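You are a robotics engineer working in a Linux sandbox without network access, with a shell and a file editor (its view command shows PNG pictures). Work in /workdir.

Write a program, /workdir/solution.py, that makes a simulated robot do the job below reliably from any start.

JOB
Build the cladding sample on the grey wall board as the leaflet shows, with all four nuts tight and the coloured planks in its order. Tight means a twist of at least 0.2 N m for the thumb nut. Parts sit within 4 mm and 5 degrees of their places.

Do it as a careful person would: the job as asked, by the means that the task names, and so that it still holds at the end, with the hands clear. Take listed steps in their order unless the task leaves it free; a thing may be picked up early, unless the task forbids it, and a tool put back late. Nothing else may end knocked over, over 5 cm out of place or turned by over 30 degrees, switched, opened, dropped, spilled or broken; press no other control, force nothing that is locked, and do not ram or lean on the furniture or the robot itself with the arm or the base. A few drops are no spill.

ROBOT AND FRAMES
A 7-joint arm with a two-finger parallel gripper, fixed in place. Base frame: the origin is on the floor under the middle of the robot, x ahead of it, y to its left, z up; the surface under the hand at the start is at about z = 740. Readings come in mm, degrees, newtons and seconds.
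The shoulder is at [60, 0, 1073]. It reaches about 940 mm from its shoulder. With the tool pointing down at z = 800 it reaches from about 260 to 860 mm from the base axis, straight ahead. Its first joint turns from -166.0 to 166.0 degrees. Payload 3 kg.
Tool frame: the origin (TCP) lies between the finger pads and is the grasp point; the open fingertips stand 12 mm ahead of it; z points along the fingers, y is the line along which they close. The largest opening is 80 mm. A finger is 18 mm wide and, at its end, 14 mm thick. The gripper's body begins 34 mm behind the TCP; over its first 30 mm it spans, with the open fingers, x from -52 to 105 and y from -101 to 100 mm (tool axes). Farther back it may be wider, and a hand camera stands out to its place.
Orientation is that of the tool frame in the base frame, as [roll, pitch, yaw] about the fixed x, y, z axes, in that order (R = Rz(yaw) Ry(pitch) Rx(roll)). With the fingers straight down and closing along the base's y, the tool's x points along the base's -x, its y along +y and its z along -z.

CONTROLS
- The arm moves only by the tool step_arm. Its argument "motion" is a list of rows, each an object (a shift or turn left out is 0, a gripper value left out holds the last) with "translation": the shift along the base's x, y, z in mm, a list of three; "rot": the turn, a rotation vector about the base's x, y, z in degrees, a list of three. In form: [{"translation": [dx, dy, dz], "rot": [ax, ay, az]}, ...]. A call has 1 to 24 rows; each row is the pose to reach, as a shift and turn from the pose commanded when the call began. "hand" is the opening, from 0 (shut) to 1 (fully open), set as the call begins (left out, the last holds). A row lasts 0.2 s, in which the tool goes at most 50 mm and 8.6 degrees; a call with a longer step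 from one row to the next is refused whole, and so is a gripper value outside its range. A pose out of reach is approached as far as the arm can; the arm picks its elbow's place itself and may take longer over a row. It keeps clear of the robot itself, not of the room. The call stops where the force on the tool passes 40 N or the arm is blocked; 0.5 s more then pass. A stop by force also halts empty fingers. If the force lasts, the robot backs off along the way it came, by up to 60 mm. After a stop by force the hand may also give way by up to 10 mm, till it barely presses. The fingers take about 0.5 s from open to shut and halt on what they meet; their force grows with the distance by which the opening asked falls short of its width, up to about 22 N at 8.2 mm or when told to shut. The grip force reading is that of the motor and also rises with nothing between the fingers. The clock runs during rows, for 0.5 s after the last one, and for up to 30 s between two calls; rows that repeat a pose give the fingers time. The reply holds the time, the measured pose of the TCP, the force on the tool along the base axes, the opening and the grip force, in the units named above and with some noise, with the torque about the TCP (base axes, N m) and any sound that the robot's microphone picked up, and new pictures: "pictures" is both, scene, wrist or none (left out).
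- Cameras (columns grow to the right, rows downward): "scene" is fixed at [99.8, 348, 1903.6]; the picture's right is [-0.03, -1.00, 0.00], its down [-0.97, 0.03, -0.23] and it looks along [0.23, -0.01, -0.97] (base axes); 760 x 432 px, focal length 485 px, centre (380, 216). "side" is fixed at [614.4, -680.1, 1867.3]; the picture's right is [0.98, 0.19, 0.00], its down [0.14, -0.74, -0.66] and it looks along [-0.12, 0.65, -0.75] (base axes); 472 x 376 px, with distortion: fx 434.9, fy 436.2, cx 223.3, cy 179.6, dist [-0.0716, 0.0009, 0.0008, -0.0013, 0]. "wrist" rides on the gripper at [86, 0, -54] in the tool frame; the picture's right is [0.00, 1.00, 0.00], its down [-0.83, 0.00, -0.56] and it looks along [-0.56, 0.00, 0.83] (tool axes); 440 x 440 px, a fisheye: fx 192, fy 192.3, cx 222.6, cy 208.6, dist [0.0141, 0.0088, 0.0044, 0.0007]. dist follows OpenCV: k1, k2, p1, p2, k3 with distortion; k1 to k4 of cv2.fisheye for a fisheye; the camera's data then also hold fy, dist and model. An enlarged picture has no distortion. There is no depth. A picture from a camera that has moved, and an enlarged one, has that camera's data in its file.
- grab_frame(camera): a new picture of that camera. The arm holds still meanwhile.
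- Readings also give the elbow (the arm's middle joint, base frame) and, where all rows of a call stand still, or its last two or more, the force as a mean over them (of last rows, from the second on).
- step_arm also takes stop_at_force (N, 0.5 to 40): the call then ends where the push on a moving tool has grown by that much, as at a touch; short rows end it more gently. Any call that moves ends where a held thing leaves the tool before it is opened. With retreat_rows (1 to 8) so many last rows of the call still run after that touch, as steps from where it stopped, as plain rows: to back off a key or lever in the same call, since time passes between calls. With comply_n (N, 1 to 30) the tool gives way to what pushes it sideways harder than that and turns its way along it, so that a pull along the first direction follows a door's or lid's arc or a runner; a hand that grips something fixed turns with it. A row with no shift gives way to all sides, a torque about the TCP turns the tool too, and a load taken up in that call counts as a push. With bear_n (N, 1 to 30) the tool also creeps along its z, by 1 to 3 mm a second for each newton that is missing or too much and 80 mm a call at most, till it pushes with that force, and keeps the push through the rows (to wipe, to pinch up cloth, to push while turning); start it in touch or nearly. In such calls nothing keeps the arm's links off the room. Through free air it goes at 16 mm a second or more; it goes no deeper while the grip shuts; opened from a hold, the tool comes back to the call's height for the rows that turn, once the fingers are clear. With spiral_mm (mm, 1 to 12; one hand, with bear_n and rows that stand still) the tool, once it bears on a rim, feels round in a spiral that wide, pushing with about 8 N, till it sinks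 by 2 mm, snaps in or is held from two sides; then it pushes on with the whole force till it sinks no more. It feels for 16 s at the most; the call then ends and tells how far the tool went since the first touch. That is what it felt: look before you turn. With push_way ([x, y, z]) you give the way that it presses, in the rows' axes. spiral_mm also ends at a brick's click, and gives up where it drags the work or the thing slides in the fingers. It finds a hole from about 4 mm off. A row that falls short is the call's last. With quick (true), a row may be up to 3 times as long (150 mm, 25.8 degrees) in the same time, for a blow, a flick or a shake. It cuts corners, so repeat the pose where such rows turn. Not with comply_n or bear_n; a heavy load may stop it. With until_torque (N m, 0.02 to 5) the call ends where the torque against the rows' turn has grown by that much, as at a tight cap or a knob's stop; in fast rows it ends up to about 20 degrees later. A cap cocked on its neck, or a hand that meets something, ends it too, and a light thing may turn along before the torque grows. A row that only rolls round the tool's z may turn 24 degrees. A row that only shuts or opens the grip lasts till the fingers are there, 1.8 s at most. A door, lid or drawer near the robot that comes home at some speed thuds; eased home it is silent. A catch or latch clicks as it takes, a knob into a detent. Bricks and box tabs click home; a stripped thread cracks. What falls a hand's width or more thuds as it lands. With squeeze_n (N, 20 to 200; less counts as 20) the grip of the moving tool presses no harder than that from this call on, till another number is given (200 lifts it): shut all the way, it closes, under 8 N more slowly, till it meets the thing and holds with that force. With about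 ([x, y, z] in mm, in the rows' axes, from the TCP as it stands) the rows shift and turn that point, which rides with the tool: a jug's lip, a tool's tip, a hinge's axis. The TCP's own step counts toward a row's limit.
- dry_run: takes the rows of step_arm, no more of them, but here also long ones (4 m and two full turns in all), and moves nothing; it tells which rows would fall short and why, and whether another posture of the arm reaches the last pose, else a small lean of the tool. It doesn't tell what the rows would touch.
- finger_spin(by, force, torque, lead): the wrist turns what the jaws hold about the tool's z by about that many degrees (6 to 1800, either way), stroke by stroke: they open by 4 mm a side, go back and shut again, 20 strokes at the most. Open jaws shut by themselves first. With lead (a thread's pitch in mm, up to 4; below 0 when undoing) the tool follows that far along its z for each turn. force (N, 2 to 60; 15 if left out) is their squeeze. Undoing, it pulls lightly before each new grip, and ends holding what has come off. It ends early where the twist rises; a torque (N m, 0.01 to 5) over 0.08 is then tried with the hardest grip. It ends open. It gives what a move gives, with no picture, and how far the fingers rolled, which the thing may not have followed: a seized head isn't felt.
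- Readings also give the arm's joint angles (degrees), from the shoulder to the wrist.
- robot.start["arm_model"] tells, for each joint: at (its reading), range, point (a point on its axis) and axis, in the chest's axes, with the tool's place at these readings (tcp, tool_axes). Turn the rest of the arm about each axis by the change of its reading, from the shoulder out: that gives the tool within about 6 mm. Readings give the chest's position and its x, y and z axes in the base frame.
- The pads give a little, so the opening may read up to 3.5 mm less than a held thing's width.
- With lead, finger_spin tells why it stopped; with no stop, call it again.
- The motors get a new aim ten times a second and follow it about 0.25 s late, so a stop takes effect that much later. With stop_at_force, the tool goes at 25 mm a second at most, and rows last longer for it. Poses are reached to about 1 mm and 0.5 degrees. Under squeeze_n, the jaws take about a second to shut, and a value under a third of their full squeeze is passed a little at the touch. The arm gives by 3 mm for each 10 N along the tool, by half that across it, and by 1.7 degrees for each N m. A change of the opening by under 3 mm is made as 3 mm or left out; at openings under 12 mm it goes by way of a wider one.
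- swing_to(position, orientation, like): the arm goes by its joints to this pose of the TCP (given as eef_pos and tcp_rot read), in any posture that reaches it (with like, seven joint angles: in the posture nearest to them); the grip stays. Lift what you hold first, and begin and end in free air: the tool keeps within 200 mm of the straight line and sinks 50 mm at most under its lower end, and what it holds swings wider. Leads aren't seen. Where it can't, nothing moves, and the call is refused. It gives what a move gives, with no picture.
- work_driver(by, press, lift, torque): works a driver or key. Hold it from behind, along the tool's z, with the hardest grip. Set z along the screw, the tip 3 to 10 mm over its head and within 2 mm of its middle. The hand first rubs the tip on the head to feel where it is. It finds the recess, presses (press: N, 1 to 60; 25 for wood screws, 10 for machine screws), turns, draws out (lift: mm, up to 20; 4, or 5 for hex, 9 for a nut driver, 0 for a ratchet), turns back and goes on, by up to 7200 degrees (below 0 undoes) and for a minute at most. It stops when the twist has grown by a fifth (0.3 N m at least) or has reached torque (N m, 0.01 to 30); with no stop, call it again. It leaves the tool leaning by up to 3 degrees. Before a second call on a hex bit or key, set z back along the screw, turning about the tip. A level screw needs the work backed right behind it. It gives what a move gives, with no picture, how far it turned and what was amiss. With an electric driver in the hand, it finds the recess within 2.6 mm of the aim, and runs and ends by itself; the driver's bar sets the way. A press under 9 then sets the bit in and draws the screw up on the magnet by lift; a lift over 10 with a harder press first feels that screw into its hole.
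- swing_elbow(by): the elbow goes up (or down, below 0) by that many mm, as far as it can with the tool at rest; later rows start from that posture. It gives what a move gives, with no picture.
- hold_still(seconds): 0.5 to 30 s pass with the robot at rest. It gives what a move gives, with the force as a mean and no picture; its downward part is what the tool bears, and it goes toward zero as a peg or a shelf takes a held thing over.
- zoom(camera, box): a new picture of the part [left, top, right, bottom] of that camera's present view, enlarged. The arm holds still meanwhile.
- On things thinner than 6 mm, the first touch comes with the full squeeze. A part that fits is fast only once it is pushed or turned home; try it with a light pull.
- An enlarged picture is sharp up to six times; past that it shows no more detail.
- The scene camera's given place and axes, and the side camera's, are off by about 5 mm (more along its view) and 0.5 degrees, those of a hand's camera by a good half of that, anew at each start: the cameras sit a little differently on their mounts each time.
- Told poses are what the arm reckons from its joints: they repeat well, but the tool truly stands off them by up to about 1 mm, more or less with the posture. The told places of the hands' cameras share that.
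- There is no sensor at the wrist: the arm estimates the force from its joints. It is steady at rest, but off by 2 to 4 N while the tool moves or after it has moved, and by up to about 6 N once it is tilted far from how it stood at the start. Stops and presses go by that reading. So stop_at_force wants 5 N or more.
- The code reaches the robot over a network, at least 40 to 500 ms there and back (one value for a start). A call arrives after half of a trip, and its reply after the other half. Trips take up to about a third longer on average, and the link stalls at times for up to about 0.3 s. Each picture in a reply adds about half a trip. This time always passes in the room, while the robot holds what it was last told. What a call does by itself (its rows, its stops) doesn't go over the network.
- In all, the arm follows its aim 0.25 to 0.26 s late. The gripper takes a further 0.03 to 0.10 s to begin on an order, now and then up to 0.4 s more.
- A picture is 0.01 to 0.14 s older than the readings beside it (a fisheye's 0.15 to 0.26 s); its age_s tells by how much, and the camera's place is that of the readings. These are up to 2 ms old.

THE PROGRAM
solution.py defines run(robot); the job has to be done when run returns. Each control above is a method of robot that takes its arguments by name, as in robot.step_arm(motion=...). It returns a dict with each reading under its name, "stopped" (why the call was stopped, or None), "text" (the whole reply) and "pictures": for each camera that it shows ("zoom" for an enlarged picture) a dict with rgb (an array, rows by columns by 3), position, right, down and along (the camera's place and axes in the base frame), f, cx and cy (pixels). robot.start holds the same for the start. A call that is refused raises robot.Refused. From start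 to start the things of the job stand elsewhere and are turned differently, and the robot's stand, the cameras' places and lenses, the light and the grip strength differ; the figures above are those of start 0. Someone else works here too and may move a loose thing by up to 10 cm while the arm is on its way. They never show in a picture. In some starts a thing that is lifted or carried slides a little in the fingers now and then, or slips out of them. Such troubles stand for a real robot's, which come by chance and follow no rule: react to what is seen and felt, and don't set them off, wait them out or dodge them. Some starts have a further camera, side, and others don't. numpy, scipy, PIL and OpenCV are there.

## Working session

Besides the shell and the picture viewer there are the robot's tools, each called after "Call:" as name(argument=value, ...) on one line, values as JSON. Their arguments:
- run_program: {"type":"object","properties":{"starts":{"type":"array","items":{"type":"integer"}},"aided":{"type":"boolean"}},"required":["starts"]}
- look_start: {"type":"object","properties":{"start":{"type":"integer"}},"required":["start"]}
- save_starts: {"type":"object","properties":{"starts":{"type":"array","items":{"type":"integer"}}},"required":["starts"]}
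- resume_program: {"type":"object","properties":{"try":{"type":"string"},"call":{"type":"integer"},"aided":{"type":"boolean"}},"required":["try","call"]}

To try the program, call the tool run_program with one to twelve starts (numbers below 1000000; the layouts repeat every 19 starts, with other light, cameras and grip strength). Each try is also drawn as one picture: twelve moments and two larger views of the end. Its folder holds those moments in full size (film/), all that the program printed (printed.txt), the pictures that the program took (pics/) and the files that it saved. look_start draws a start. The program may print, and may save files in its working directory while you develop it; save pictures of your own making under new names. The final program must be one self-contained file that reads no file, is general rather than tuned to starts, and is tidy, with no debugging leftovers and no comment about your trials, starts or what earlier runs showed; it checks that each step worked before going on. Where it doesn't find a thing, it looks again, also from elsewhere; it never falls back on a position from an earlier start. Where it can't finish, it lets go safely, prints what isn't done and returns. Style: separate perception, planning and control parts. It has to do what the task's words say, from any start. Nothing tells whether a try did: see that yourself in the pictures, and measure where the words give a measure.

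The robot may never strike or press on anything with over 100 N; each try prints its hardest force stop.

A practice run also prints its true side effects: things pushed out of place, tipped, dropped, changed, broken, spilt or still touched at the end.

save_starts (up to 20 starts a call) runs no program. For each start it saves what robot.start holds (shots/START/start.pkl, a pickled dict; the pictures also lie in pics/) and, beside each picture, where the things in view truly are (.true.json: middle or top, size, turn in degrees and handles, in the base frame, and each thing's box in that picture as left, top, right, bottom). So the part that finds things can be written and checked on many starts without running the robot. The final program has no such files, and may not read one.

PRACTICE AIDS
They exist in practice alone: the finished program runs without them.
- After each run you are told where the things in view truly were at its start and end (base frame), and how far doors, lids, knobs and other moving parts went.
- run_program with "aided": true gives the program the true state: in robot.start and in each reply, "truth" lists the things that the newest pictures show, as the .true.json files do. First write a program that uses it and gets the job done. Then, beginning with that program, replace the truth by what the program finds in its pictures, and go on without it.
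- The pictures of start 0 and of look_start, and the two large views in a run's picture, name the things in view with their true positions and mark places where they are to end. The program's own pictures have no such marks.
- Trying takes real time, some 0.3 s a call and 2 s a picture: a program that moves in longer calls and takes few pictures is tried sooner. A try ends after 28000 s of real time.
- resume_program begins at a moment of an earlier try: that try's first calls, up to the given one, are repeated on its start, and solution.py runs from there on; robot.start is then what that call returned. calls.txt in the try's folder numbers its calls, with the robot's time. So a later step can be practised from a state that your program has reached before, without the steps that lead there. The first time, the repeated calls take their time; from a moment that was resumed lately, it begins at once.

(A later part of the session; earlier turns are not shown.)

```bash
cd /workdir; cat src/20_views.py
```

```text
# ======================================================================================
# Perception: pictures, and fitting a shape's edges to them
# ======================================================================================

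EDGE_BINS = 8


def told_camera(picture):
    """The camera's pose as the robot tells it."""
    axes = np.column_stack([picture['right'], picture['down'], picture['along']])
    left, _, right = np.linalg.svd(axes)
    pose = shift(*picture['position'])
    pose[:3, :3] = left @ right
    return pose


class Lens:
    """Maps points in a camera's frame to pixels."""

    def __init__(self, picture):
        self.focal = np.array([picture['f'], picture.get('fy', picture['f'])], float)
        self.centre = np.array([picture['cx'], picture['cy']], float) - 0.5
        self.dist = picture.get('dist')
        self.fisheye = picture.get('model') == 'fisheye'
        self.size = np.array(picture['rgb'].shape[1::-1])

    def pixels(self, points):
        side, depth = points[..., :2], points[..., 2:]
        if self.fisheye:
            radius = np.maximum(np.linalg.norm(side, axis=-1, keepdims=True), 1e-9)
            angle = np.arctan2(radius, depth)
            side = side / radius * angle * np.polyval([*self.dist[::-1], 1.0], angle ** 2)
        else:
            side = side / np.maximum(depth, 1e-3)
            if self.dist is not None:
                square = np.minimum((side ** 2).sum(-1, keepdims=True), 2.0)
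                side = side * (1.0 + self.dist[0] * square + self.dist[1] * square ** 2)
        return self.centre + self.focal * side

    def covers(self, pixels, border=0.0):
        inside = ((pixels >= border) & (pixels <= self.size - 1 - border)).all(-1)
        if self.fisheye:
            inside &= np.linalg.norm(pixels - self.centre, axis=-1) < 0.48 * self.size[0] - border
        return inside


class View:
    """A picture with its camera's pose. Screens are (pose, blocks) that hide what is behind."""

    def __init__(self, picture, camera, screens=(), tool=None):
        self.rgb = np.asarray(picture['rgb'])
        self.lens = Lens(picture)
        self.camera = camera
        self.screens = list(screens)
        self.tool = tool
        self._responses = {}

    @property
    def eye(self):
        return self.camera[:3, 3]

    def without_screens(self):
        view = copy.copy(self)
        view.screens = []
        return view

    def project(self, points):
        return self.lens.pixels((points - self.eye) @ self.camera[:3, :3])

    def scale(self, point):
        """Pixels per mm at this point, across the line of sight."""
        across = unit(np.cross(point - self.eye, self.camera[:3, 1]))
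        return float(np.linalg.norm(self.project(point + across) - self.project(point)))

    def sees(self, points, screens=(), border=3.0):
        seen = self.lens.covers(self.project(points), border)
        for pose, blocks in [*self.screens, *screens]:
            back = inverse(pose)
            seen[seen] = ~blocks_hide(blocks, transform(back, points[seen]),
                                      transform(back, self.eye), grow=0.3)
        return seen

    def normals(self, points, tangents):
        """Pixels of the edge points, and the edges' normals there."""
        pixels = self.project(points)
        along = unit(self.project(points + 0.05 * tangents) - pixels)
        return pixels, along[:, ::-1] * (-1.0, 1.0)

    @cached_property
    def levels(self):
        return cv2.GaussianBlur(self.rgb.astype(np.float32), (0, 0), 0.7)

    def sample(self, image, pixels):
        pixels = pixels.astype(np.float32)
        return cv2.remap(image, pixels[..., 0], pixels[..., 1], cv2.INTER_LINEAR,
                         borderMode=cv2.BORDER_REPLICATE)

    def response(self, reach):
        """For each edge direction, how clearly such an edge lies within reach pixels."""
        if reach not in self._responses:
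            smooth = 90.0 * np.log(cv2.GaussianBlur(self.levels, (0, 0), 0.8) + 25.0)
            gx = cv2.Sobel(smooth, cv2.CV_32F, 1, 0) / 8
            gy = cv2.Sobel(smooth, cv2.CV_32F, 0, 1) / 8
            plain, skew = (gx * gx - gy * gy).sum(2), 2 * (gx * gy).sum(2)
            size = np.hypot(plain, skew) + 1e-6
            strength = size / (size + 9.0)
            kernel = cv2.getStructuringElement(cv2.MORPH_ELLIPSE, (2 * reach + 1,) * 2)
            maps = []
            for angle in np.arange(EDGE_BINS) * 2 * np.pi / EDGE_BINS:
                aligned = np.maximum((plain * np.cos(angle) + skew * np.sin(angle)) / size, 0)
                spread = cv2.dilate((strength * aligned ** 3).astype(np.float32), kernel)
                maps.append(cv2.GaussianBlur(spread, (0, 0), 0.4 + 0.5 * reach))
            self._responses[reach] = np.stack(maps)
        return self._responses[reach]

    def find_edges(self, pixels, normals, reach):
        """For each pixel, the offset along its normal to the best edge, and a weight."""
        steps = np.arange(-reach - 1.0, reach + 1.01, 0.5)
        line = pixels[:, None] + normals[:, None] * steps[:, None]
        along = normals[:, None, ::-1] * (1.0, -1.0)
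        profile = sum(self.sample(self.levels, line + k * along) for k in (-1.5, 0, 1.5)) / 3
        slope = np.linalg.norm(profile[:, 2:] - profile[:, :-2], axis=2)
        slope *= 90.0 / (profile.mean((1, 2))[:, None] + 25.0)
        before, here, after = slope[:, :-2], slope[:, 1:-1], slope[:, 2:]
        steps = steps[2:-2]
        merit = np.where((here >= before) & (here >= after), here, 0.0)
        merit = merit * np.exp(-(steps / reach) ** 2)
        best = np.arange(len(pixels)), merit.argmax(1)
        bend = np.minimum(before[best] - 2 * here[best] + after[best], -1e-6)
        offset = steps[best[1]] + 0.25 * np.clip((before[best] - after[best]) / bend, -2, 2)
        return offset, np.clip((here[best] - 2.0) / 8.0, 0.0, 1.0) * (merit[best] > 0)


Fit = namedtuple('Fit', 'pose support count')
ON_TABLE = (20.0, 20.0, 0.0, 0.0, 0.0, 20.0)


def visible_edges(view, shape, pose, screens=(), most=None):
    """The shape's edge points and tangents (in its own frame) that the view can show."""
    points, tangents = shape.outline(transform(inverse(pose), view.eye))
    seen = view.sees(transform(pose, points), screens)
    points, tangents = points[seen], tangents[seen]
    if most and len(points) > most:
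        chosen = np.linspace(0, len(points) - 1, most).astype(int)
        points, tangents = points[chosen], tangents[chosen]
    return points, tangents


def best_shift(view, shape, poses, shifts, step, screens=()):
    """Tries each pose with each shift (a grid of that step); gives the best score and pose."""
    best = (0.0, poses[0])
    width, height = view.lens.size
    for pose in poses:
        points, tangents = visible_edges(view, shape, pose, screens, most=220)
        if len(points) < 12:
            continue
        points = transform(pose, points)
        _, normals = view.normals(points, tangents @ pose[:3, :3].T)
        bins = np.round(np.arctan2(normals[:, 1], normals[:, 0]) / np.pi * EDGE_BINS).astype(int)
        response = view.response(int(np.clip(0.6 * step * view.scale(points.mean(0)), 1, 8)))
        pixels = np.round(view.project(points + shifts[:, None])).astype(int)
        scores = response[bins % EDGE_BINS, np.clip(pixels[..., 1], 0, height - 1),
                          np.clip(pixels[..., 0], 0, width - 1)].mean(1)
        if scores.max() > best[0]:
            best = (float(scores.max()), shift(*shifts[scores.argmax()]) @ pose)
    return best


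def grid(span, step, first=(1, 0, 0), second=(0, 1, 0)):
    """Shifts on a square grid spanned by two directions."""
    values = np.arange(-int(span / step), int(span / step) + 1) * step
    return np.array([a * np.asarray(first) + b * np.asarray(second)
                     for a in values for b in values], float)


def edge_targets(view, shape, pose, reach, screens=()):
    """Pairs the shape's edge points with the edges found near them in the picture."""
    points, tangents = visible_edges(view, shape, pose, screens, most=900)
    if not len(points):
        return points, np.zeros((0, 2)), np.zeros((0, 2)), np.zeros(0)
    pixels, normals = view.normals(transform(pose, points), tangents @ pose[:3, :3].T)
    offsets, weights = view.find_edges(pixels, normals, reach)
    return points, pixels + normals * offsets[:, None], normals, weights


def fit_pose(views, shape, pose, freedom=ON_TABLE, frame=None, screens=(), slack=1.5):
    """Refines a pose that is right to within slack mm. The freedom gives, for the three shifts
    and turns along the frame's axes (the base's if left out), how far each may plausibly go."""
    pivot = moved_to(np.eye(4) if frame is None else frame, transform(pose, shape.middle))
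    free = np.flatnonzero(freedom)
    spread = np.array(freedom, float)[free]

    def posed(values):
        full = np.zeros(6)
        full[free] = values
        return pivot @ nudge(full) @ inverse(pivot) @ pose

    def misses(values, targets):
        placed = posed(values)
        return [((view.project(transform(placed, points)) - pixels) * normals).sum(1)
                for view, (points, pixels, normals, _) in zip(views, targets)]

    def residuals(values, targets):
        weighted = [miss * target[3] for miss, target in zip(misses(values, targets), targets)]
        return np.concatenate(weighted + [values / spread])

    values = np.zeros(len(free))
    widest = np.clip(slack * max(view.scale(pivot[:3, 3]) for view in views), 2.5, 12.0)
    for reach in np.geomspace(widest, 2.5, 4):
        targets = [edge_targets(view, shape, posed(values), reach, screens) for view in views]
        values = least_squares(residuals, values, args=(targets,), loss='cauchy',
                               f_scale=reach / 4, max_nfev=12).x
    near = np.abs(np.concatenate(misses(values, targets))) < 1.5
    weights = np.concatenate([target[3] for target in targets])
    support = float(np.mean(near & (weights > 0.15))) if len(near) else 0.0
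    return Fit(posed(values), support, len(near))


def calibrate_camera(views, board):
    """From views of the board with the hand turned different ways: the correction to the hand
    camera's pose (in its own frame), and the board's pose. The views are corrected too."""
    cameras = [view.camera for view in views]
    spread = np.array([4.0, 4.0, 4.0, 0.6, 0.6, 0.6, 20.0, 20.0, 5.0])

    def apply(values):
        for view, camera in zip(views, cameras):
            view.camera = camera @ nudge(values[:6])
        return board @ flat(values[6], values[7], 0.0, values[8])

    def residuals(values, targets):
        placed = apply(values)
        return np.concatenate([
            ((view.project(transform(placed, points)) - pixels) * normals).sum(1) * weights
            for view, (points, pixels, normals, weights) in zip(views, targets)] + [values / spread])

    values = np.zeros(9)
    for reach in (None, 5.0, 3.0, 2.5):
        placed = apply(values)
        if reach is None:
            guesses = [fit_pose([view], BOARD, locate_near(view, BOARD, placed, 12.0, 2.0)).pose
                       for view in views]
        else:
            guesses = [placed] * len(views)
        targets = [edge_targets(view, BOARD, guess, reach or 2.5)
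                   for view, guess in zip(views, guesses)]
        values = least_squares(residuals, values, args=(targets,), loss='cauchy',
                               f_scale=(reach or 8.0) / 4, max_nfev=30).x
    return nudge(values[:6]), apply(values)


def locate_fingers(view, opening):
    """Where the fingers truly are, as a pose in the frame of the tool as it is told."""
    marks, bare = FingerMarks(opening), view.without_screens()
    shifts = grid(3.6, 0.3, view.tool[:3, 1], view.camera[:3, 1])
    guess = best_shift(bare, marks, [view.tool], shifts, 0.3)[1]
    fit = fit_pose([bare], marks, guess, (2, 2, 1, 0, 0, 1), view.tool, slack=1.0)
    return Fit(inverse(view.tool) @ fit.pose, fit.support, fit.count)


def locate_near(view, shape, pose, span, swing, screens=()):
    """The best match for a shape lying within span mm and swing degrees of the pose."""
    step = max(1.0, span / 8)
    middle = transform(pose, shape.middle)
    count = int(np.ceil(np.radians(swing) * shape.radius / (1.5 * step)))
    poses = [flat(*middle, yaw) @ shift(*-middle) @ pose
             for yaw in np.linspace(-swing, swing, 2 * count + 1)]
    return best_shift(view, shape, poses, grid(span, step), step, screens)[1]
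```

```bash
cd /workdir; cat src/30_paths.py src/40_arm.py dev/lib.py dev/xp.py dev/data.py dev/layouts.py dev/m.py
```

```text
SHOULDER = np.array([60.0, 0.0, 1073.0])
TWIST_MIDDLE = 45.0


def twist_of(pose):
    """How far the hand is turned from looking straight away from the robot."""
    return wrap(tool_yaw(pose) - bearing(pose[:3, 3] - SHOULDER), TWIST_MIDDLE)


def between(start, end, step):
    """Poses on a straight line, turning the way round that the wrist's range allows."""
    yaws = [bearing(pose[:3, 3] - SHOULDER) + twist_of(pose) for pose in (start, end)]
    leans = [turn('z', -yaw) @ pose for yaw, pose in zip(yaws, (start, end))]
    lean = rotation_between(*leans)
    angle = np.hypot(yaws[1] - yaws[0], np.linalg.norm(lean))
    count = int(max(1, np.ceil(distance(start, end) / step), np.ceil(angle / TURN_PER_ROW)))
    poses = []
    for part in np.arange(1, count + 1) / count:
        yaw = yaws[0] + part * (yaws[1] - yaws[0])
        axes = turn('z', yaw) @ nudge([0, 0, 0, *(part * lean)]) @ leans[0]
        poses.append(moved_to(axes, start[:3, 3] + part * (end[:3, 3] - start[:3, 3])))
    return poses


def nearest_on_path(path, pose):
    """The pose on the path that comes nearest to the given one."""
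    options = []
    for start, end in zip(path, path[1:]):
        leg = np.r_[end[:3, 3] - start[:3, 3], rotation_between(start, end)]
        gone = np.r_[pose[:3, 3] - start[:3, 3], rotation_between(start, pose)]
        part = np.clip(gone @ leg / max(leg @ leg, 1e-9), 0.0, 1.0)
        axes = nudge([0, 0, 0, *(part * leg[3:])]) @ start
        options.append((np.linalg.norm(gone - part * leg),
                        moved_to(axes, start[:3, 3] + part * leg[:3])))
    return min(options, key=lambda option: option[0])[1]


# ======================================================================================
# Control: the arm, the gripper and the cameras
# ======================================================================================

ROWS_PER_CALL = 20
TURN_PER_ROW = 8.0


class Arm:
    """Moves the tool, keeps the latest readings, and takes calibrated pictures. Its poses are
    those of the fingers, which stand off the told tool frame by the calibrated offset."""

    def __init__(self, robot):
        self.robot = robot
        self.offset = np.eye(4)
        self._read(robot.start)
        self.aim = self.pose
        picture = robot.start['pictures']['wrist']
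        self.lens = Lens(picture)
        self.told_mount = inverse(self.pose) @ told_camera(picture)
        self.mount = self.told_mount

    def _read(self, reply):
        self.reply = reply
        told = shift(*reply['eef_pos'])
        told[:3, :3] = Rotation.from_euler('xyz', reply['tcp_rot'], degrees=True).as_matrix()
        self.pose = told @ self.offset
        self.width = reply['gripper_width']
        self.force = np.array(reply.get('mean force', reply['contact_force']), float)
        self.torque = np.array(reply['torque'], float)
        return reply['stopped']

    def correct_camera(self, correction):
        self.mount = self.mount @ correction

    def correct_fingers(self, offset):
        self.offset, self.pose, self.aim = (p @ offset for p in (self.offset, self.pose, self.aim))
        self.mount = inverse(offset) @ self.mount

    def follow(self, poses, **options):
        """Goes through the poses, one per row. Gives the reason if it was stopped."""
        back = inverse(self.offset)
        for first in range(0, len(poses), ROWS_PER_CALL):
            chunk = poses[first:first + ROWS_PER_CALL]
            rows = [{'translation': (pose @ back - self.aim @ back)[:3, 3].tolist(),
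                     'rot': rotation_between(self.aim, pose).tolist()} for pose in chunk]
            stopped = self._read(self.robot.step_arm(motion=rows, **options))
            if stopped:
                self.aim = nearest_on_path([self.aim] + chunk, self.pose)
                return stopped
            self.aim = chunk[-1]
        return None

    def move(self, target, step=40.0, rest=0, **options):
        """A straight move, with at most step mm per row, and so many rows at rest after it."""
        return self.follow(between(self.aim, target, step) + [target] * rest, **options)

    def set_opening(self, opening, rows=3):
        hand = float(np.clip(opening / FULL_OPENING, 0.0, 1.0))
        return self.follow([self.aim] * rows, hand=hand)

    def look(self, points=None, border=8.0):
        """A wrist picture: the whole of it, or enlarged so that it just shows the points."""
        if points is None:
            return self.view_of(self.robot.grab_frame(camera='wrist')['pictures']['wrist'])
        pixels = self.lens.pixels(transform(inverse(self.pose @ self.mount), points))
        pixels = np.clip(pixels, 0, self.lens.size)
        low, high = pixels.min(0) - border, pixels.max(0) + border
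        size = np.clip((high - low).max(), 72.0, 0.75 * self.lens.size[0])
        corner = np.clip((low + high - size) / 2, 0, self.lens.size - size)
        box = [float(value) for value in np.floor([*corner, *(corner + size)])]
        return self.view_of(self.robot.zoom(camera='wrist', box=box)['pictures']['zoom'])

    def view_of(self, picture):
        tool = told_camera(picture) @ inverse(self.told_mount) @ self.offset
        hand = np.vstack([PALM, finger_blocks(self.width)])
        return View(picture, tool @ self.mount, [(tool, hand)], tool)

"""dev: loads src/*.py into this namespace"""
import glob as _g, pickle, sys, os, time
for _f in sorted(_g.glob('/workdir/src/*.py')):
    exec(compile(open(_f).read(), _f, 'exec'))
np.set_printoptions(precision=2, suppress=True, linewidth=200)
def overlay(view, items, sc=2, text=None):
    im = cv2.resize(view.rgb, None, fx=sc, fy=sc, interpolation=cv2.INTER_CUBIC)
    for it in items:
        shape, pose = it[:2]; col = it[2] if len(it) > 2 else (255, 0, 0)
        pts, _ = visible_edges(view, shape, pose)
        for q in view.project(transform(pose, pts)):
            cv2.circle(im, tuple(np.round(((q + .5) * sc - .5) * 16).astype(int).tolist()), 10, col, -1, cv2.LINE_AA, 4)
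    if text: cv2.putText(im, text, (4, 14), 0, .5, (255, 255, 0), 1)
    return im
def save(name, im): cv2.imwrite(name, im[:, :, ::-1])
def sheet(name, ims, cols):
    h = max(i.shape[0] for i in ims); w = max(i.shape[1] for i in ims); rows = -(-len(ims) // cols)
    M = np.zeros((rows * h, cols * w, 3), np.uint8)
    for k, i in enumerate(ims): M[k // cols * h:k // cols * h + i.shape[0], k % cols * w:k % cols * w + i.shape[1]] = i
    save(name, M)
def xyzw(p): return np.r_[p[:3, 3], bearing(p[:3, 0])]
def six(p): return np.r_[p[:3, 3], Rotation.from_matrix(p[:3, :3]).as_rotvec(degrees=True)]
from lib import *
def tr(robot,name):
    return [flat(*t['centre'][:2],740,t['yaw']) for t in TRUTH if name in t['name']]
from layouts import truth as _truth
class X:
    def __init__(s,robot,start):
        s.a=Arm(robot); s.robot=robot; s.T=_truth(start%19); s.k=0; s.views=[]
    def P(s,n): return [flat(*t['centre'][:2],740,t['yaw']) for t in s.T if n in t['name']]
    def show(s,v,items,name):
        s.k+=1; save(f'my_{s.k:02d}_{name}.png',overlay(v,items,text=name)); s.views.append((name,v,items))
    def dump(s):
        for n,v,i in s.views: v._responses={}; v.__dict__.pop('levels',None)
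        pickle.dump(s.views,open('views.pkl','wb'))
    def calibrate(s):
        a=s.a; b=shift(0,0,20)@s.P('board')[0]; az=bearing(b[:3,3]-SHOULDER); views=[]
        a.move(moved_to(a.pose,[*a.pose[:2,3],1050]))
        for tw,z,back in((-90,960,30),(-45,900,60),(0,980,60),(0,880,90),(45,900,60),(90,960,30),(160,950,-60)):
            yaw=az+tw; cam=b[:3,3]-direction(yaw)*back-direction(az)*30
            p=cam+86*direction(yaw); p[2]=z
            a.move(tool_pose(p,yaw),rest=1); views.append(a.look(transform(b,BOARD.corners)))
        corr,s.board=calibrate_camera(views,b); a.correct_camera(corr)
        c=transform(s.board,(0,0,0))-direction(az)*130; c[2]=850; a.move(tool_pose(c,az),hand=.5,rest=2)
        f=locate_fingers(a.look(transform(a.pose,FingerMarks(a.width).points)),a.width); print('fingers',six(f.pose),f.support); a.correct_fingers(f.pose)
        print('cal',six(corr),xyzw(s.board),[round(fit_pose([v],BOARD,s.board).support,2) for v in views])
        0 and print([xyzw(inverse(s.board)@fit_pose([v],BOARD,s.board).pose)[[0,1,3]] for v in views])
    def measure(s,shape,pose,name,span=5,swing=5):
        v=s.a.look(transform(pose,shape.corners)); f=fit_pose([v],shape,locate_near(v,shape,pose,span,swing))
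        print(name,xyzw(f.pose),round(f.support,2),f.count); s.show(v,[(shape,f.pose)],name); return f.pose
    def inhand(s,shape,rel,name):
        a=s.a; v=a.look(transform(a.pose@rel,shape.corners))
        f=fit_pose([v],shape,v.tool@rel,(3,.5,3,.5,5,.5),frame=v.tool,slack=2)
        r=inverse(v.tool)@f.pose; print(name,'in hand',six(r@inverse(rel)),round(f.support,2),f.count,'w',a.width); s.show(v,[(shape,f.pose)],name); return r
    def pick(s,shape,pose,grasp,width,name,hover=70):
        a=s.a; t=pose@grasp
        a.move(moved_to(a.pose,[*a.pose[:2,3],900]),hand=1.0)
        a.move(moved_to(t,[*t[:2,3],900]));a.move(shift(0,0,hover)@t,rest=1)
        pose=s.measure(shape,pose,name); t=pose@grasp
        a.move(shift(0,0,25)@t,hand=(width+12)/80); print('st',a.move(t,step=5,stop_at_force=10))
        print('err',six(inverse(t)@a.pose)); a.set_opening(0,5); print('w',a.width,a.reply['gripper_force'],a.force)
        rel=inverse(a.pose)@pose
        a.move(moved_to(a.pose,[*a.pose[:2,3],860]),step=25,rest=2); print('lifted force',a.force)
        return s.inhand(shape,rel,name+'_held')
    def place(s,shape,rel,goal,above,name):
        a=s.a; t=s.board@goal@inverse(rel)
        a.move(moved_to(a.pose,[*a.pose[:2,3],890])); a.move(moved_to(t,[*t[:2,3],890])); a.move(shift(0,0,above+25)@t,rest=1)
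        rel=s.inhand(shape,rel,name+'_over')
        v=a.look(transform(s.board@goal,[(-60,-60,0),(60,60,0),(-60,60,0),(60,-60,0)]))
        f=fit_pose([v],BOARD,s.board,screens=[(v.tool@rel,shape.hull)]); print('board',xyzw(inverse(s.board)@f.pose),f.support,f.count); s.show(v,[(BOARD,f.pose)],name+'_board')
        t=f.pose@goal@inverse(rel)
        a.move(shift(0,0,above+3)@t,rest=1); print('err',six(inverse(shift(0,0,above+3)@t)@a.pose),a.force)
        print(a.move(shift(0,0,-3)@t,step=1.5,stop_at_force=7)); print('end',six(inverse(t)@a.pose),a.force,a.torque,a.reply.get('sound'))
        return t,rel
    def release(s,width):
        a=s.a; a.set_opening(width+10); a.move(shift(0,0,70)@a.pose,step=20,rest=1)
from lib import *
import glob
from layouts import truth
def load(s):
    D=pickle.load(open(sorted(glob.glob(f'/workdir/runs/*_start{s}/data.pkl'))[-1],'rb')); st=D['start']
    tool=shift(*st['eef_pos']); tool[:3,:3]=Rotation.from_euler('xyz',st['tcp_rot'],degrees=True).as_matrix()
    told=inverse(tool)@told_camera(st['pictures']['wrist']); V={}
    for n,p,w,q in D['pics']:
        t=told_camera(p)@inverse(told); v=View(p,told_camera(p),[(t,np.vstack([PALM,finger_blocks(w)]))],t); v.width=w; V.setdefault(n,[]).append(v)
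    D['V']=V; D['told']=told; D['T']=truth(s%19)
    return D
def calibrated(s):
    D=load(s); corr,D['board']=calibrate_camera(D['V']['cal'],D['board']); D['corr']=corr
    for n,vs in D['V'].items():
        if n!='cal':
            for v in vs: v.camera=v.camera@corr
    return D
import json,glob,numpy as np,pickle
def truth(i):
    T={}
    for f in glob.glob(f'/workdir/shots/{i}/pics/*.true.json'):
        d=json.load(open(f))
        for k,v in d.items():
            if isinstance(v,list):
                for x in v: T[(x['name'],tuple(x['centre']))]=x
    return list(T.values())
if __name__=='__main__':
  for i in range(19):
    T=truth(i); b=[t for t in T if t['name']=='wall board'][0]
    a=np.radians(b['yaw']); R=np.array([[np.cos(a),-np.sin(a)],[np.sin(a),np.cos(a)]]); c=np.array(b['centre'][:2])
    print(i,len(T),'board',b['centre'],b['yaw'],b['size'],'robot in board',np.round(R.T@(np.array([60,0])-c)), 'sizes', len(set(tuple(t['size']) for t in T)))
    s=''
    for t in sorted(T,key=lambda t:t['name']):
        if t is b: continue
        p=R.T@(np.array(t['centre'][:2])-c); r=np.hypot(t['centre'][0]-60,t['centre'][1])
        s+=f" {t['name'].split()[0][:3]}({p[0]:.0f},{p[1]:.0f},{(t['yaw']-b['yaw']+180)%360-180:.0f}|{r:.0f})"
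    print('   ',s)
#!/usr/bin/env python3
# montage: m.py out cols scale files...
import sys,cv2,numpy as np,os
out,cols,sc=sys.argv[1],int(sys.argv[2]),float(sys.argv[3])
ims=[]
for f in sys.argv[4:]:
    im=cv2.imread(f); im=cv2.resize(im,None,fx=sc,fy=sc,interpolation=cv2.INTER_CUBIC if sc>1 else cv2.INTER_AREA)
    cv2.putText(im,os.path.basename(f)[:-4],(4,14),0,0.5,(0,255,255),1); ims.append(im)
h=max(i.shape[0] for i in ims); w=max(i.shape[1] for i in ims)
rows=(len(ims)+cols-1)//cols
M=np.zeros((rows*h,cols*w,3),np.uint8)
for k,i in enumerate(ims): M[k//cols*h:k//cols*h+i.shape[0],k%cols*w:k%cols*w+i.shape[1]]=i
cv2.imwrite(out,M)
```

```bash
cd /workdir; python3 dev/layouts.py; ls runs/015_start19 runs/015_start19/pics | head -70; cat solution.py
```

```text
0 16 board [455.0, 371.0, 767.0] -45.0 [300.0, 250.0, 54.0] robot in board [ -17. -542.] sizes 6
     bla(308,-132,4|523) car(-202,-78,92|499) car(198,-40,93|546) gre(263,-233,-7|416) ins(490,-124,-71|657) red(317,77,-166|703) the(-272,-66,31|539) the(-484,-137,-164|618) the(-460,40,164|732) the(-360,-57,-72|593) wal(-292,-172,33|461) wal(-321,148,-132|754) wal(-459,-56,74|657) wal(-294,30,85|635) whi(317,-34,-5|608)
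1 16 board [460.0, 444.0, 767.0] -52.0 [300.0, 250.0, 54.0] robot in board [ 104. -589.] sizes 6
     bla(345,-78,9|565) car(-186,-85,97|581) car(204,-64,98|534) gre(322,-156,3|484) ins(479,-1,87|697) red(311,150,41|767) the(-263,33,-29|721) the(-274,-282,58|486) the(-443,-107,-151|728) the(-277,163,-93|843) wal(-424,-216,46|646) wal(-267,-168,-83|561) wal(-326,-104,-106|648) wal(-406,119,133|872) whi(322,-2,5|626)
2 16 board [474.0, 389.0, 767.0] -43.0 [300.0, 250.0, 54.0] robot in board [ -37. -567.] sizes 6
     bla(520,-32,-101|772) car(-194,4,88|592) car(185,-79,86|537) gre(302,-180,-4|515) ins(427,-116,87|647) red(324,173,51|824) the(-130,-228,-76|352) the(-280,-47,-14|574) the(-249,76,-170|676) the(-333,97,-144|727) wal(-387,-173,158|527) wal(-406,196,51|847) wal(-257,-195,70|432) wal(-386,-44,-73|628) whi(298,-82,4|590)
3 16 board [438.0, 436.0, 767.0] -42.0 [300.0, 250.0, 54.0] robot in board [  11. -577.] sizes 6
     bla(317,-117,-3|552) car(-186,-31,87|581) car(209,-5,83|606) gre(271,-210,-11|450) ins(491,-43,-118|718) red(348,203,-95|849) the(-275,-201,-2|473) the(-281,227,-78|856) the(-245,-1,-11|630) the(-370,121,77|795) wal(-361,-123,100|587) wal(-467,111,-36|838) wal(-262,-92,1|557) wal(-400,-20,42|692) whi(322,-32,-3|628)
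4 16 board [436.0, 406.0, 767.0] -42.0 [300.0, 250.0, 54.0] robot in board [  -8. -553.] sizes 6
     bla(362,-51,-63|624) car(-189,28,90|609) car(183,-27,87|560) gre(316,-212,-2|470) ins(468,-77,-90|673) red(309,103,-22|729) the(-275,-101,145|525) the(-272,16,-167|628) the(-266,117,92|718) the(-356,63,91|708) wal(-353,-176,-83|511) wal(-424,-10,86|684) wal(-452,100,-70|790) wal(-309,270,-103|876) whi(352,244,7|875)
5 16 board [573.0, 264.0, 767.0] -44.0 [300.0, 250.0, 54.0] robot in board [-186. -546.] sizes 6
     bla(310,-70,-3|687) car(-207,26,89|572) car(188,-23,90|643) gre(322,-184,-37|624) ins(452,23,81|855) red(316,162,-84|868) the(-463,-29,39|587) the(-333,-22,130|545) the(-256,-17,-3|534) the(-431,226,78|810) wal(-297,-137,-40|424) wal(-488,-176,-13|478) wal(-267,203,179|754) wal(-343,95,138|661) whi(297,3,4|731)
6 16 board [436.0, 344.0, 767.0] -43.0 [300.0, 250.0, 54.0] robot in board [ -40. -508.] sizes 6
     bla(331,-100,-2|552) car(-185,1,90|529) car(192,-6,92|553) gre(247,-205,-4|418) ins(483,-94,-82|667) red(329,148,-90|752) the(-164,-186,66|345) the(-467,-5,-170|660) the(-301,147,-37|705) the(-403,130,-21|734) wal(-425,-166,-130|515) wal(-330,-100,-171|501) wal(-285,33,-140|594) wal(-260,268,6|806) whi(325,-16,-13|613)
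7 16 board [471.0, 421.0, 767.0] -46.0 [300.0, 250.0, 54.0] robot in board [  17. -588.] sizes 6
     bla(201,-229,1|403) car(-184,-55,94|570) car(181,2,-90|612) gre(502,-90,84|695) ins(411,-105,91|623) red(303,89,0|734) the(-260,-203,-141|475) the(-467,-222,-33|607) the(-306,-114,-5|574) the(-472,86,-164|833) wal(-369,-218,-153|535) wal(-411,-102,-38|648) wal(-398,6,89|724) wal(-268,41,-80|690) whi(298,204,177|840)
8 16 board [526.0, 368.0, 767.0] -41.0 [300.0, 250.0, 54.0] robot in board [-110. -583.] sizes 6
     bla(324,-168,0|601) car(-198,-47,83|543) car(198,-88,86|584) gre(297,-248,-1|528) ins(480,-166,-96|723) red(356,81,-45|812) the(-296,-202,129|424) the(-301,-17,-173|598) the(-383,83,89|720) the(-199,141,66|730) wal(-493,-156,108|574) wal(-375,-107,-86|545) wal(-443,-16,39|658) wal(-238,268,27|861) whi(338,-55,-2|693)
9 16 board [532.0, 409.0, 767.0] 52.0 [300.0, 250.0, 54.0] robot in board [-613.  120.] sizes 6
     bla(-142,-319,-100|644) car(-16,174,-7|599) car(-64,-212,-7|642) gre(-248,-329,111|578) ins(-89,-482,168|798) red(138,-344,8|883) the(-152,298,-95|494) the(38,361,-96|694) the(238,291,32|868) the(166,206,-84|784) wal(-55,268,143|577) wal(-135,452,107|582) wal(37,246,-172|662) wal(140,313,-5|777) whi(-55,-327,-105|715)
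10 16 board [506.0, 347.0, 767.0] -45.0 [300.0, 250.0, 54.0] robot in board [ -70. -561.] sizes 6
     bla(315,-85,-3|612) car(-180,-13,89|558) car(194,-11,90|609) gre(301,-180,18|532) ins(448,-78,89|708) red(383,170,-15|860) the(-257,-162,161|440) the(-358,-184,101|474) the(-246,79,147|664) the(-172,-209,61|367) wal(-460,-192,-131|536) wal(-347,-76,32|559) wal(-402,47,-113|693) wal(-296,185,-8|779) whi(313,-9,4|672)
11 16 board [521.0, 377.0, 767.0] -43.0 [300.0, 250.0, 54.0] robot in board [ -80. -590.] sizes 6
     bla(318,-129,-2|610) car(-186,-51,88|550) car(194,-32,90|622) gre(332,-212,-1|559) ins(500,-112,94|751) red(323,117,-41|814) the(-361,-86,-132|577) the(-101,-214,-12|376) the(-254,-10,5|606) the(-263,97,133|711) wal(-359,-180,54|496) wal(-449,102,17|784) wal(-369,-5,101|653) wal(-295,271,-7|887) whi(314,-58,-8|662)
12 16 board [442.0, 438.0, 767.0] -41.0 [300.0, 250.0, 54.0] robot in board [  -1. -581.] sizes 6
     bla(324,-141,-11|547) car(-189,-31,86|581) car(191,-3,89|609) gre(317,-223,-12|479) ins(462,-131,80|646) red(343,163,-99|820) the(-2,-208,29|373) the(-254,-147,-164|503) the(-434,103,-106|809) the(-259,155,20|780) wal(-451,-175,179|606) wal(-337,-152,148|545) wal(-457,-81,73|676) wal(-314,40,172|695) whi(324,-15,-1|653)
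13 16 board [469.0, 358.0, 767.0] -45.0 [300.0, 250.0, 54.0] robot in board [ -36. -542.] sizes 6
     bla(296,-111,1|545) car(-195,-71,91|498) car(190,-50,90|542) gre(371,-221,-161|519) ins(457,-6,-103|729) red(283,157,12|769) the(-279,-193,151|426) the(-286,-81,-26|525) the(-399,-123,-141|554) the(-314,161,-113|756) wal(-431,-222,-156|509) wal(-476,15,128|710) wal(-286,29,14|624) wal(-416,223,133|854) whi(295,-32,0|608)
14 16 board [392.0, 414.0, 767.0] -135.0 [300.0, 250.0, 54.0] robot in board [528.  58.] sizes 6
     bla(92,297,91|497) car(54,-163,176|522) car(31,174,-180|510) gre(190,289,98|409) ins(56,457,171|618) red(-100,296,100|671) the(-33,-254,96|642) the(-83,-508,20|833) the(-121,-299,14|740) the(-133,-396,-58|801) wal(222,-352,-67|511) wal(111,-346,168|580) wal(19,-361,-16|659) wal(-241,-298,151|847) whi(13,285,86|562)
15 16 board [443.0, 366.0, 767.0] -43.0 [300.0, 250.0, 54.0] robot in board [ -30. -529.] sizes 6
     bla(302,-120,-7|527) car(-189,-38,88|516) car(197,-20,90|557) gre(343,-199,0|498) ins(526,58,80|809) red(325,240,170|847) the(-284,-161,3|447) the(-350,120,160|723) the(-269,80,-99|654) the(-320,-9,-122|595) wal(-431,-195,-107|521) wal(-367,-105,-16|541) wal(-451,-27,148|655) wal(-436,189,-79|825) whi(365,-41,-2|628)
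16 16 board [517.0, 349.0, 767.0] -45.0 [300.0, 250.0, 54.0] robot in board [ -76. -570.] sizes 6
     bla(314,-96,3|614) car(-199,-54,89|530) car(182,-30,88|598) gre(291,-197,-20|524) ins(465,-45,88|754) red(320,166,-60|836) the(-261,-149,2|459) the(-331,-168,-167|476) the(-272,-63,10|544) the(-276,158,154|755) wal(-451,-156,139|559) wal(-344,30,-3|657) wal(-477,14,41|708) wal(-414,207,-129|847) whi(294,-16,11|667)
17 16 board [462.0, 440.0, 767.0] -51.0 [300.0, 250.0, 54.0] robot in board [  89. -589.] sizes 6
     bla(328,-89,6|554) car(-183,-73,96|583) car(202,-40,93|561) gre(332,-187,16|470) ins(460,58,98|747) red(277,173,4|786) the(-235,-264,-7|460) the(-468,-286,24|635) the(-251,-95,-26|600) the(-264,33,-165|715) wal(-335,-247,114|545) wal(-398,-159,63|650) wal(-352,-41,1|704) wal(-405,110,-133|856) whi(309,-4,9|625)
18 16 board [715.0, 2.0, 767.0] -88.0 [300.0, 250.0, 54.0] robot in board [ -21. -655.] sizes 6
     bla(328,-101,4|654) car(-182,-31,88|645) car(203,-51,80|644) gre(322,-203,7|567) ins(491,-151,-113|718) red(350,99,0|840) the(-347,-89,175|653) the(-270,-84,1|623) the(-247,65,-7|754) the(-328,164,-149|874) wal(-302,-189,-134|544) wal(-447,-162,121|652) wal(-439,42,150|813) wal(-330,65,178|783) whi(326,-6,-3|735)
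runs/015_start19:
calls.txt
data.pkl
film
film.png
pics
printed.txt
solution.py

runs/015_start19/pics:
000_scene.json
000_scene.png
000_side.json
000_side.png
000_wrist.json
000_wrist.png
004_wrist.json
004_wrist.png
005_scene.json
005_scene.png
006_zoom.json
006_zoom.png
007_zoom.json
007_zoom.png
009_wrist.json
009_wrist.png
010_zoom.json
010_zoom.png
011_zoom.json
011_zoom.png
012_zoom.json
012_zoom.png
013_zoom.json
013_zoom.png
014_zoom.json
014_zoom.png
015_zoom.json
015_zoom.png
018_wrist.json
018_wrist.png
019_zoom.json
019_zoom.png
020_zoom.json
020_zoom.png
021_zoom.json
021_zoom.png
022_zoom.json
022_zoom.png
023_zoom.json
023_zoom.png
024_zoom.json
024_zoom.png
026_zoom.json
026_zoom.png
029_zoom.json
029_zoom.png
031_zoom.json
031_zoom.png
033_zoom.json
033_zoom.png
036_zoom.json
036_zoom.png
038_zoom.json
038_zoom.png
041_zoom.json
041_zoom.png
046_zoom.json
046_zoom.png
048_zoom.json
048_zoom.png
import sys; sys.path.insert(0,'/workdir/dev')
from xp import *
def run(robot):
    e=robot.start['eef_pos']; s={434:19,71:20,274:23,222:24}[round(e[0])]
    x=X(robot,s); a=x.a; x.calibrate(); B=x.board
    def touch(t,depth):
        st=a.move(shift(0,0,-depth)@t,step=1.5,stop_at_force=5); p=a.pose.copy(); a.move(t,step=20); return st,p
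    t=B@tool_pose((0,-50,20),90); a.move(shift(0,0,60)@t,hand=0); a.move(t,rest=1); st,p=touch(t,11); print('tip touch',p[2,3]-760,a.force)
    a.move(shift(0,0,80)@t); pin=transform(B,(55,0,34))
    if s in(19,20):
        t=B@tool_pose((55,20,110),270); a.move(t)
        for y in ((0,90) if s==19 else (45,105)):
            for d in (28,38,48,58,68,78):
                t=B@tool_pose((55+y,d,60),270,35); a.move(t,rest=1); st,p=touch(t,43)
                print('palm',y,d,'hit' if st else 'none',transform(inverse(p),pin))
    if s==23:
        for y in (15,17,19,21,23,25,27,29):
            t=B@tool_pose((55-y,0,50),90); a.move(t,rest=1); st,p=touch(t,36)
            print('finger',y,'hit' if st else 'none',transform(inverse(p),pin))
        for y in (11,12.5,14):
            t=B@tool_pose((55-7,y,50),90); a.move(t,rest=1); st,p=touch(t,36)
            print('finger x',y,'hit' if st else 'none',transform(inverse(p),pin))
    if s==24:
        rail=x.P('rail'); rail=min(rail,key=lambda p:(inverse(B)@p)[0,3]); 
        if abs(wrap(bearing(rail[:3,0])-45))>90: rail=rail@turn('z',180)
        for off in (0,-70,-110):
            rel=x.pick(RAIL,rail,tool_pose((off,0,22),0),22,f'rail{off}'); a.follow([a.aim]*10); rel2=x.inhand(RAIL,rel,'later')
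            t=rail@inverse(rel2); a.move(shift(0,0,25)@t); a.move(shift(0,0,-1)@t,step=2,stop_at_force=6); x.release(22)
        x.dump()
    a.move(shift(0,0,80)@a.aim)
```

View /workdir/start0/pics/000_scene.png

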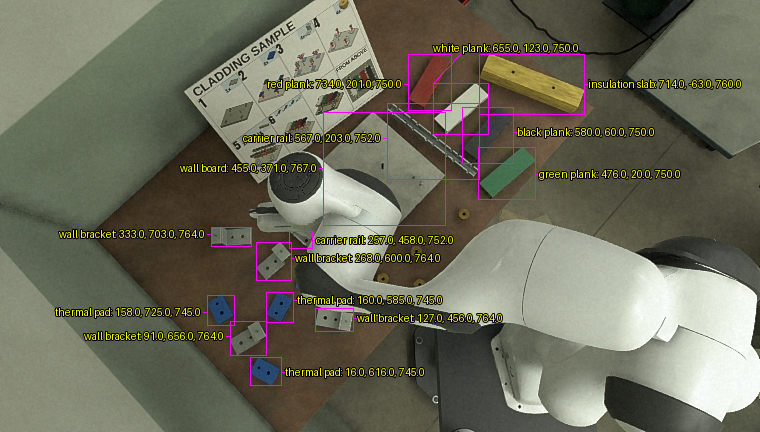

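View /workdir/start0/pics/000_wrist.png

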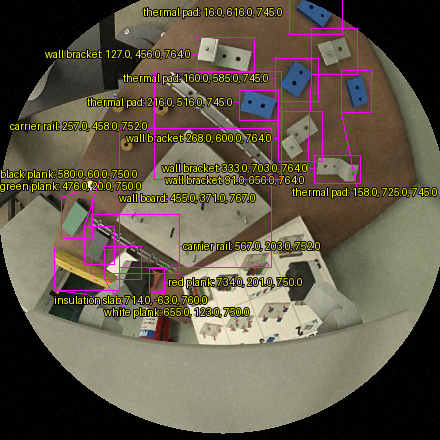

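View /workdir/start0/pics/000_side.png

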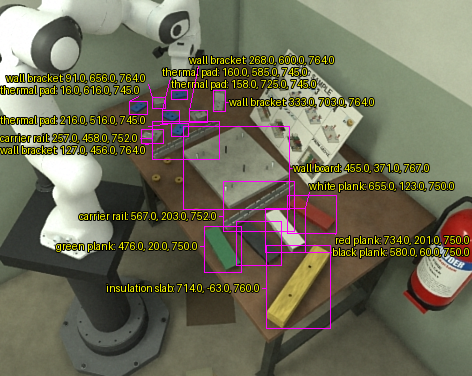

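```bash
cd /workdir; cat runs/015_start19/solution.py; python3 dev/m.py /tmp/a.png 4 1 runs/015_start19/pics/00[4679]_[wz]*.png runs/015_start19/pics/01[0-9]_[wz]*.png
```

```text
import sys; sys.path.insert(0,'/workdir/dev')
from xp import *
def run(robot):
    t0=time.time()
    a=Arm(robot); T={}
    T=robot.start['truth']; D={'start':robot.start,'pics':[]}
    def keep(name,fn):
        old=a.view_of
        def spy(p): D['pics'].append((name,p,a.width,a.reply['joint angles'])); return old(p)
        a.view_of=spy; v=fn(); a.view_of=old; return v
    def things(T): return T if isinstance(T,list) else [t for v in T.values() if isinstance(v,list) for t in v]
    b=[t for t in things(T) if t['name']=='wall board'][0]; board=flat(*b['centre'][:2],760,b['yaw'])
    az=bearing(board[:3,3]-SHOULDER); ty=b['yaw']+90*round(wrap(az-90-b['yaw'])/90); F=flat(*b['centre'][:2],740,ty)
    D['board']=board; D['F']=F
    a.move(moved_to(a.aim,[*a.pose[:2,3],1080])); p=SHOULDER+450*direction(az); p[2]=1080
    a.move(moved_to(a.aim,p)); a.move(tool_pose(p,az),rest=1)
    keep('over',a.look); r=robot.grab_frame(camera='scene'); D['scene']=r['pictures']['scene']; D['truth']=r.get('truth')
    def sq(x,y,h,hy=None,z=0): hy=hy or h; return transform(F,[(x+i*h,y+j*hy,z) for i in(-1,0,1) for j in(-1,0,1)])
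    keep('over_board',lambda:a.look(sq(0,-30,230,200)))
    keep('over_leaflet',lambda:a.look(np.vstack([sq(0,170,260,40),sq(0,330,260,40,260)])))
    for name,x in(('left',-300),('right',330)):
        c=transform(F,(x,-20,0)); c[2]=1040; a.move(tool_pose(c,ty+90),rest=1); keep(name,a.look)
        for i in(-1,1):
            for j in(-1,0,1): keep(name+'_tile',lambda:a.look(sq(x*1.12+i*115,j*200+30,125,110),border=2))
    for tw,z,back in((-90,960,30),(-45,900,60),(0,980,60),(0,880,90),(45,900,60),(90,960,30),(160,950,-60)):
        yaw=az+tw; cam=board[:3,3]-direction(yaw)*back-direction(az)*30
        p=cam+86*direction(yaw); p[2]=z
        a.move(tool_pose(p,yaw),rest=1); keep('cal',lambda:a.look(transform(board,BOARD.corners)))
    c=transform(F,(0,-130,0)); c[2]=850; a.move(tool_pose(c,ty+90),rest=1)
    for w in(80,40,12):
        a.set_opening(w,5); keep('fingers',lambda:a.look(transform(a.pose,np.vstack([block_corners(b) for b in finger_blocks(w)[[0,1,4,5]]]))))
    c=transform(F,(0,20,0)); c[2]=980; a.move(tool_pose(c,ty+90,-15),rest=1,hand=1.0); keep('leaf',a.look)
    keep('leafzoom',lambda:a.look(np.vstack([sq(0,170,260,40),sq(0,330,260,40,260)])))
    pickle.dump(D,open('data.pkl','wb'))
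    c=transform(F,(-90,98,0)); c[2]=850; t=tool_pose(c,ty+90); a.move(t)
    for k in range(4): print('hold',(a.pose-a.aim)[:3,3],rotation_between(a.aim,a.pose)); a.move(t,rest=2)
    for k in range(5): t=shift(.3,0,0)@t; a.move(t); print('step',(a.pose-a.aim)[:3,3],rotation_between(a.aim,a.pose))
    for k in range(3): t=shift(0,0,-5)@t; a.move(t,step=2); print('down',(a.pose-a.aim)[:3,3],rotation_between(a.aim,a.pose))
    print('real',time.time()-t0,t0)
```

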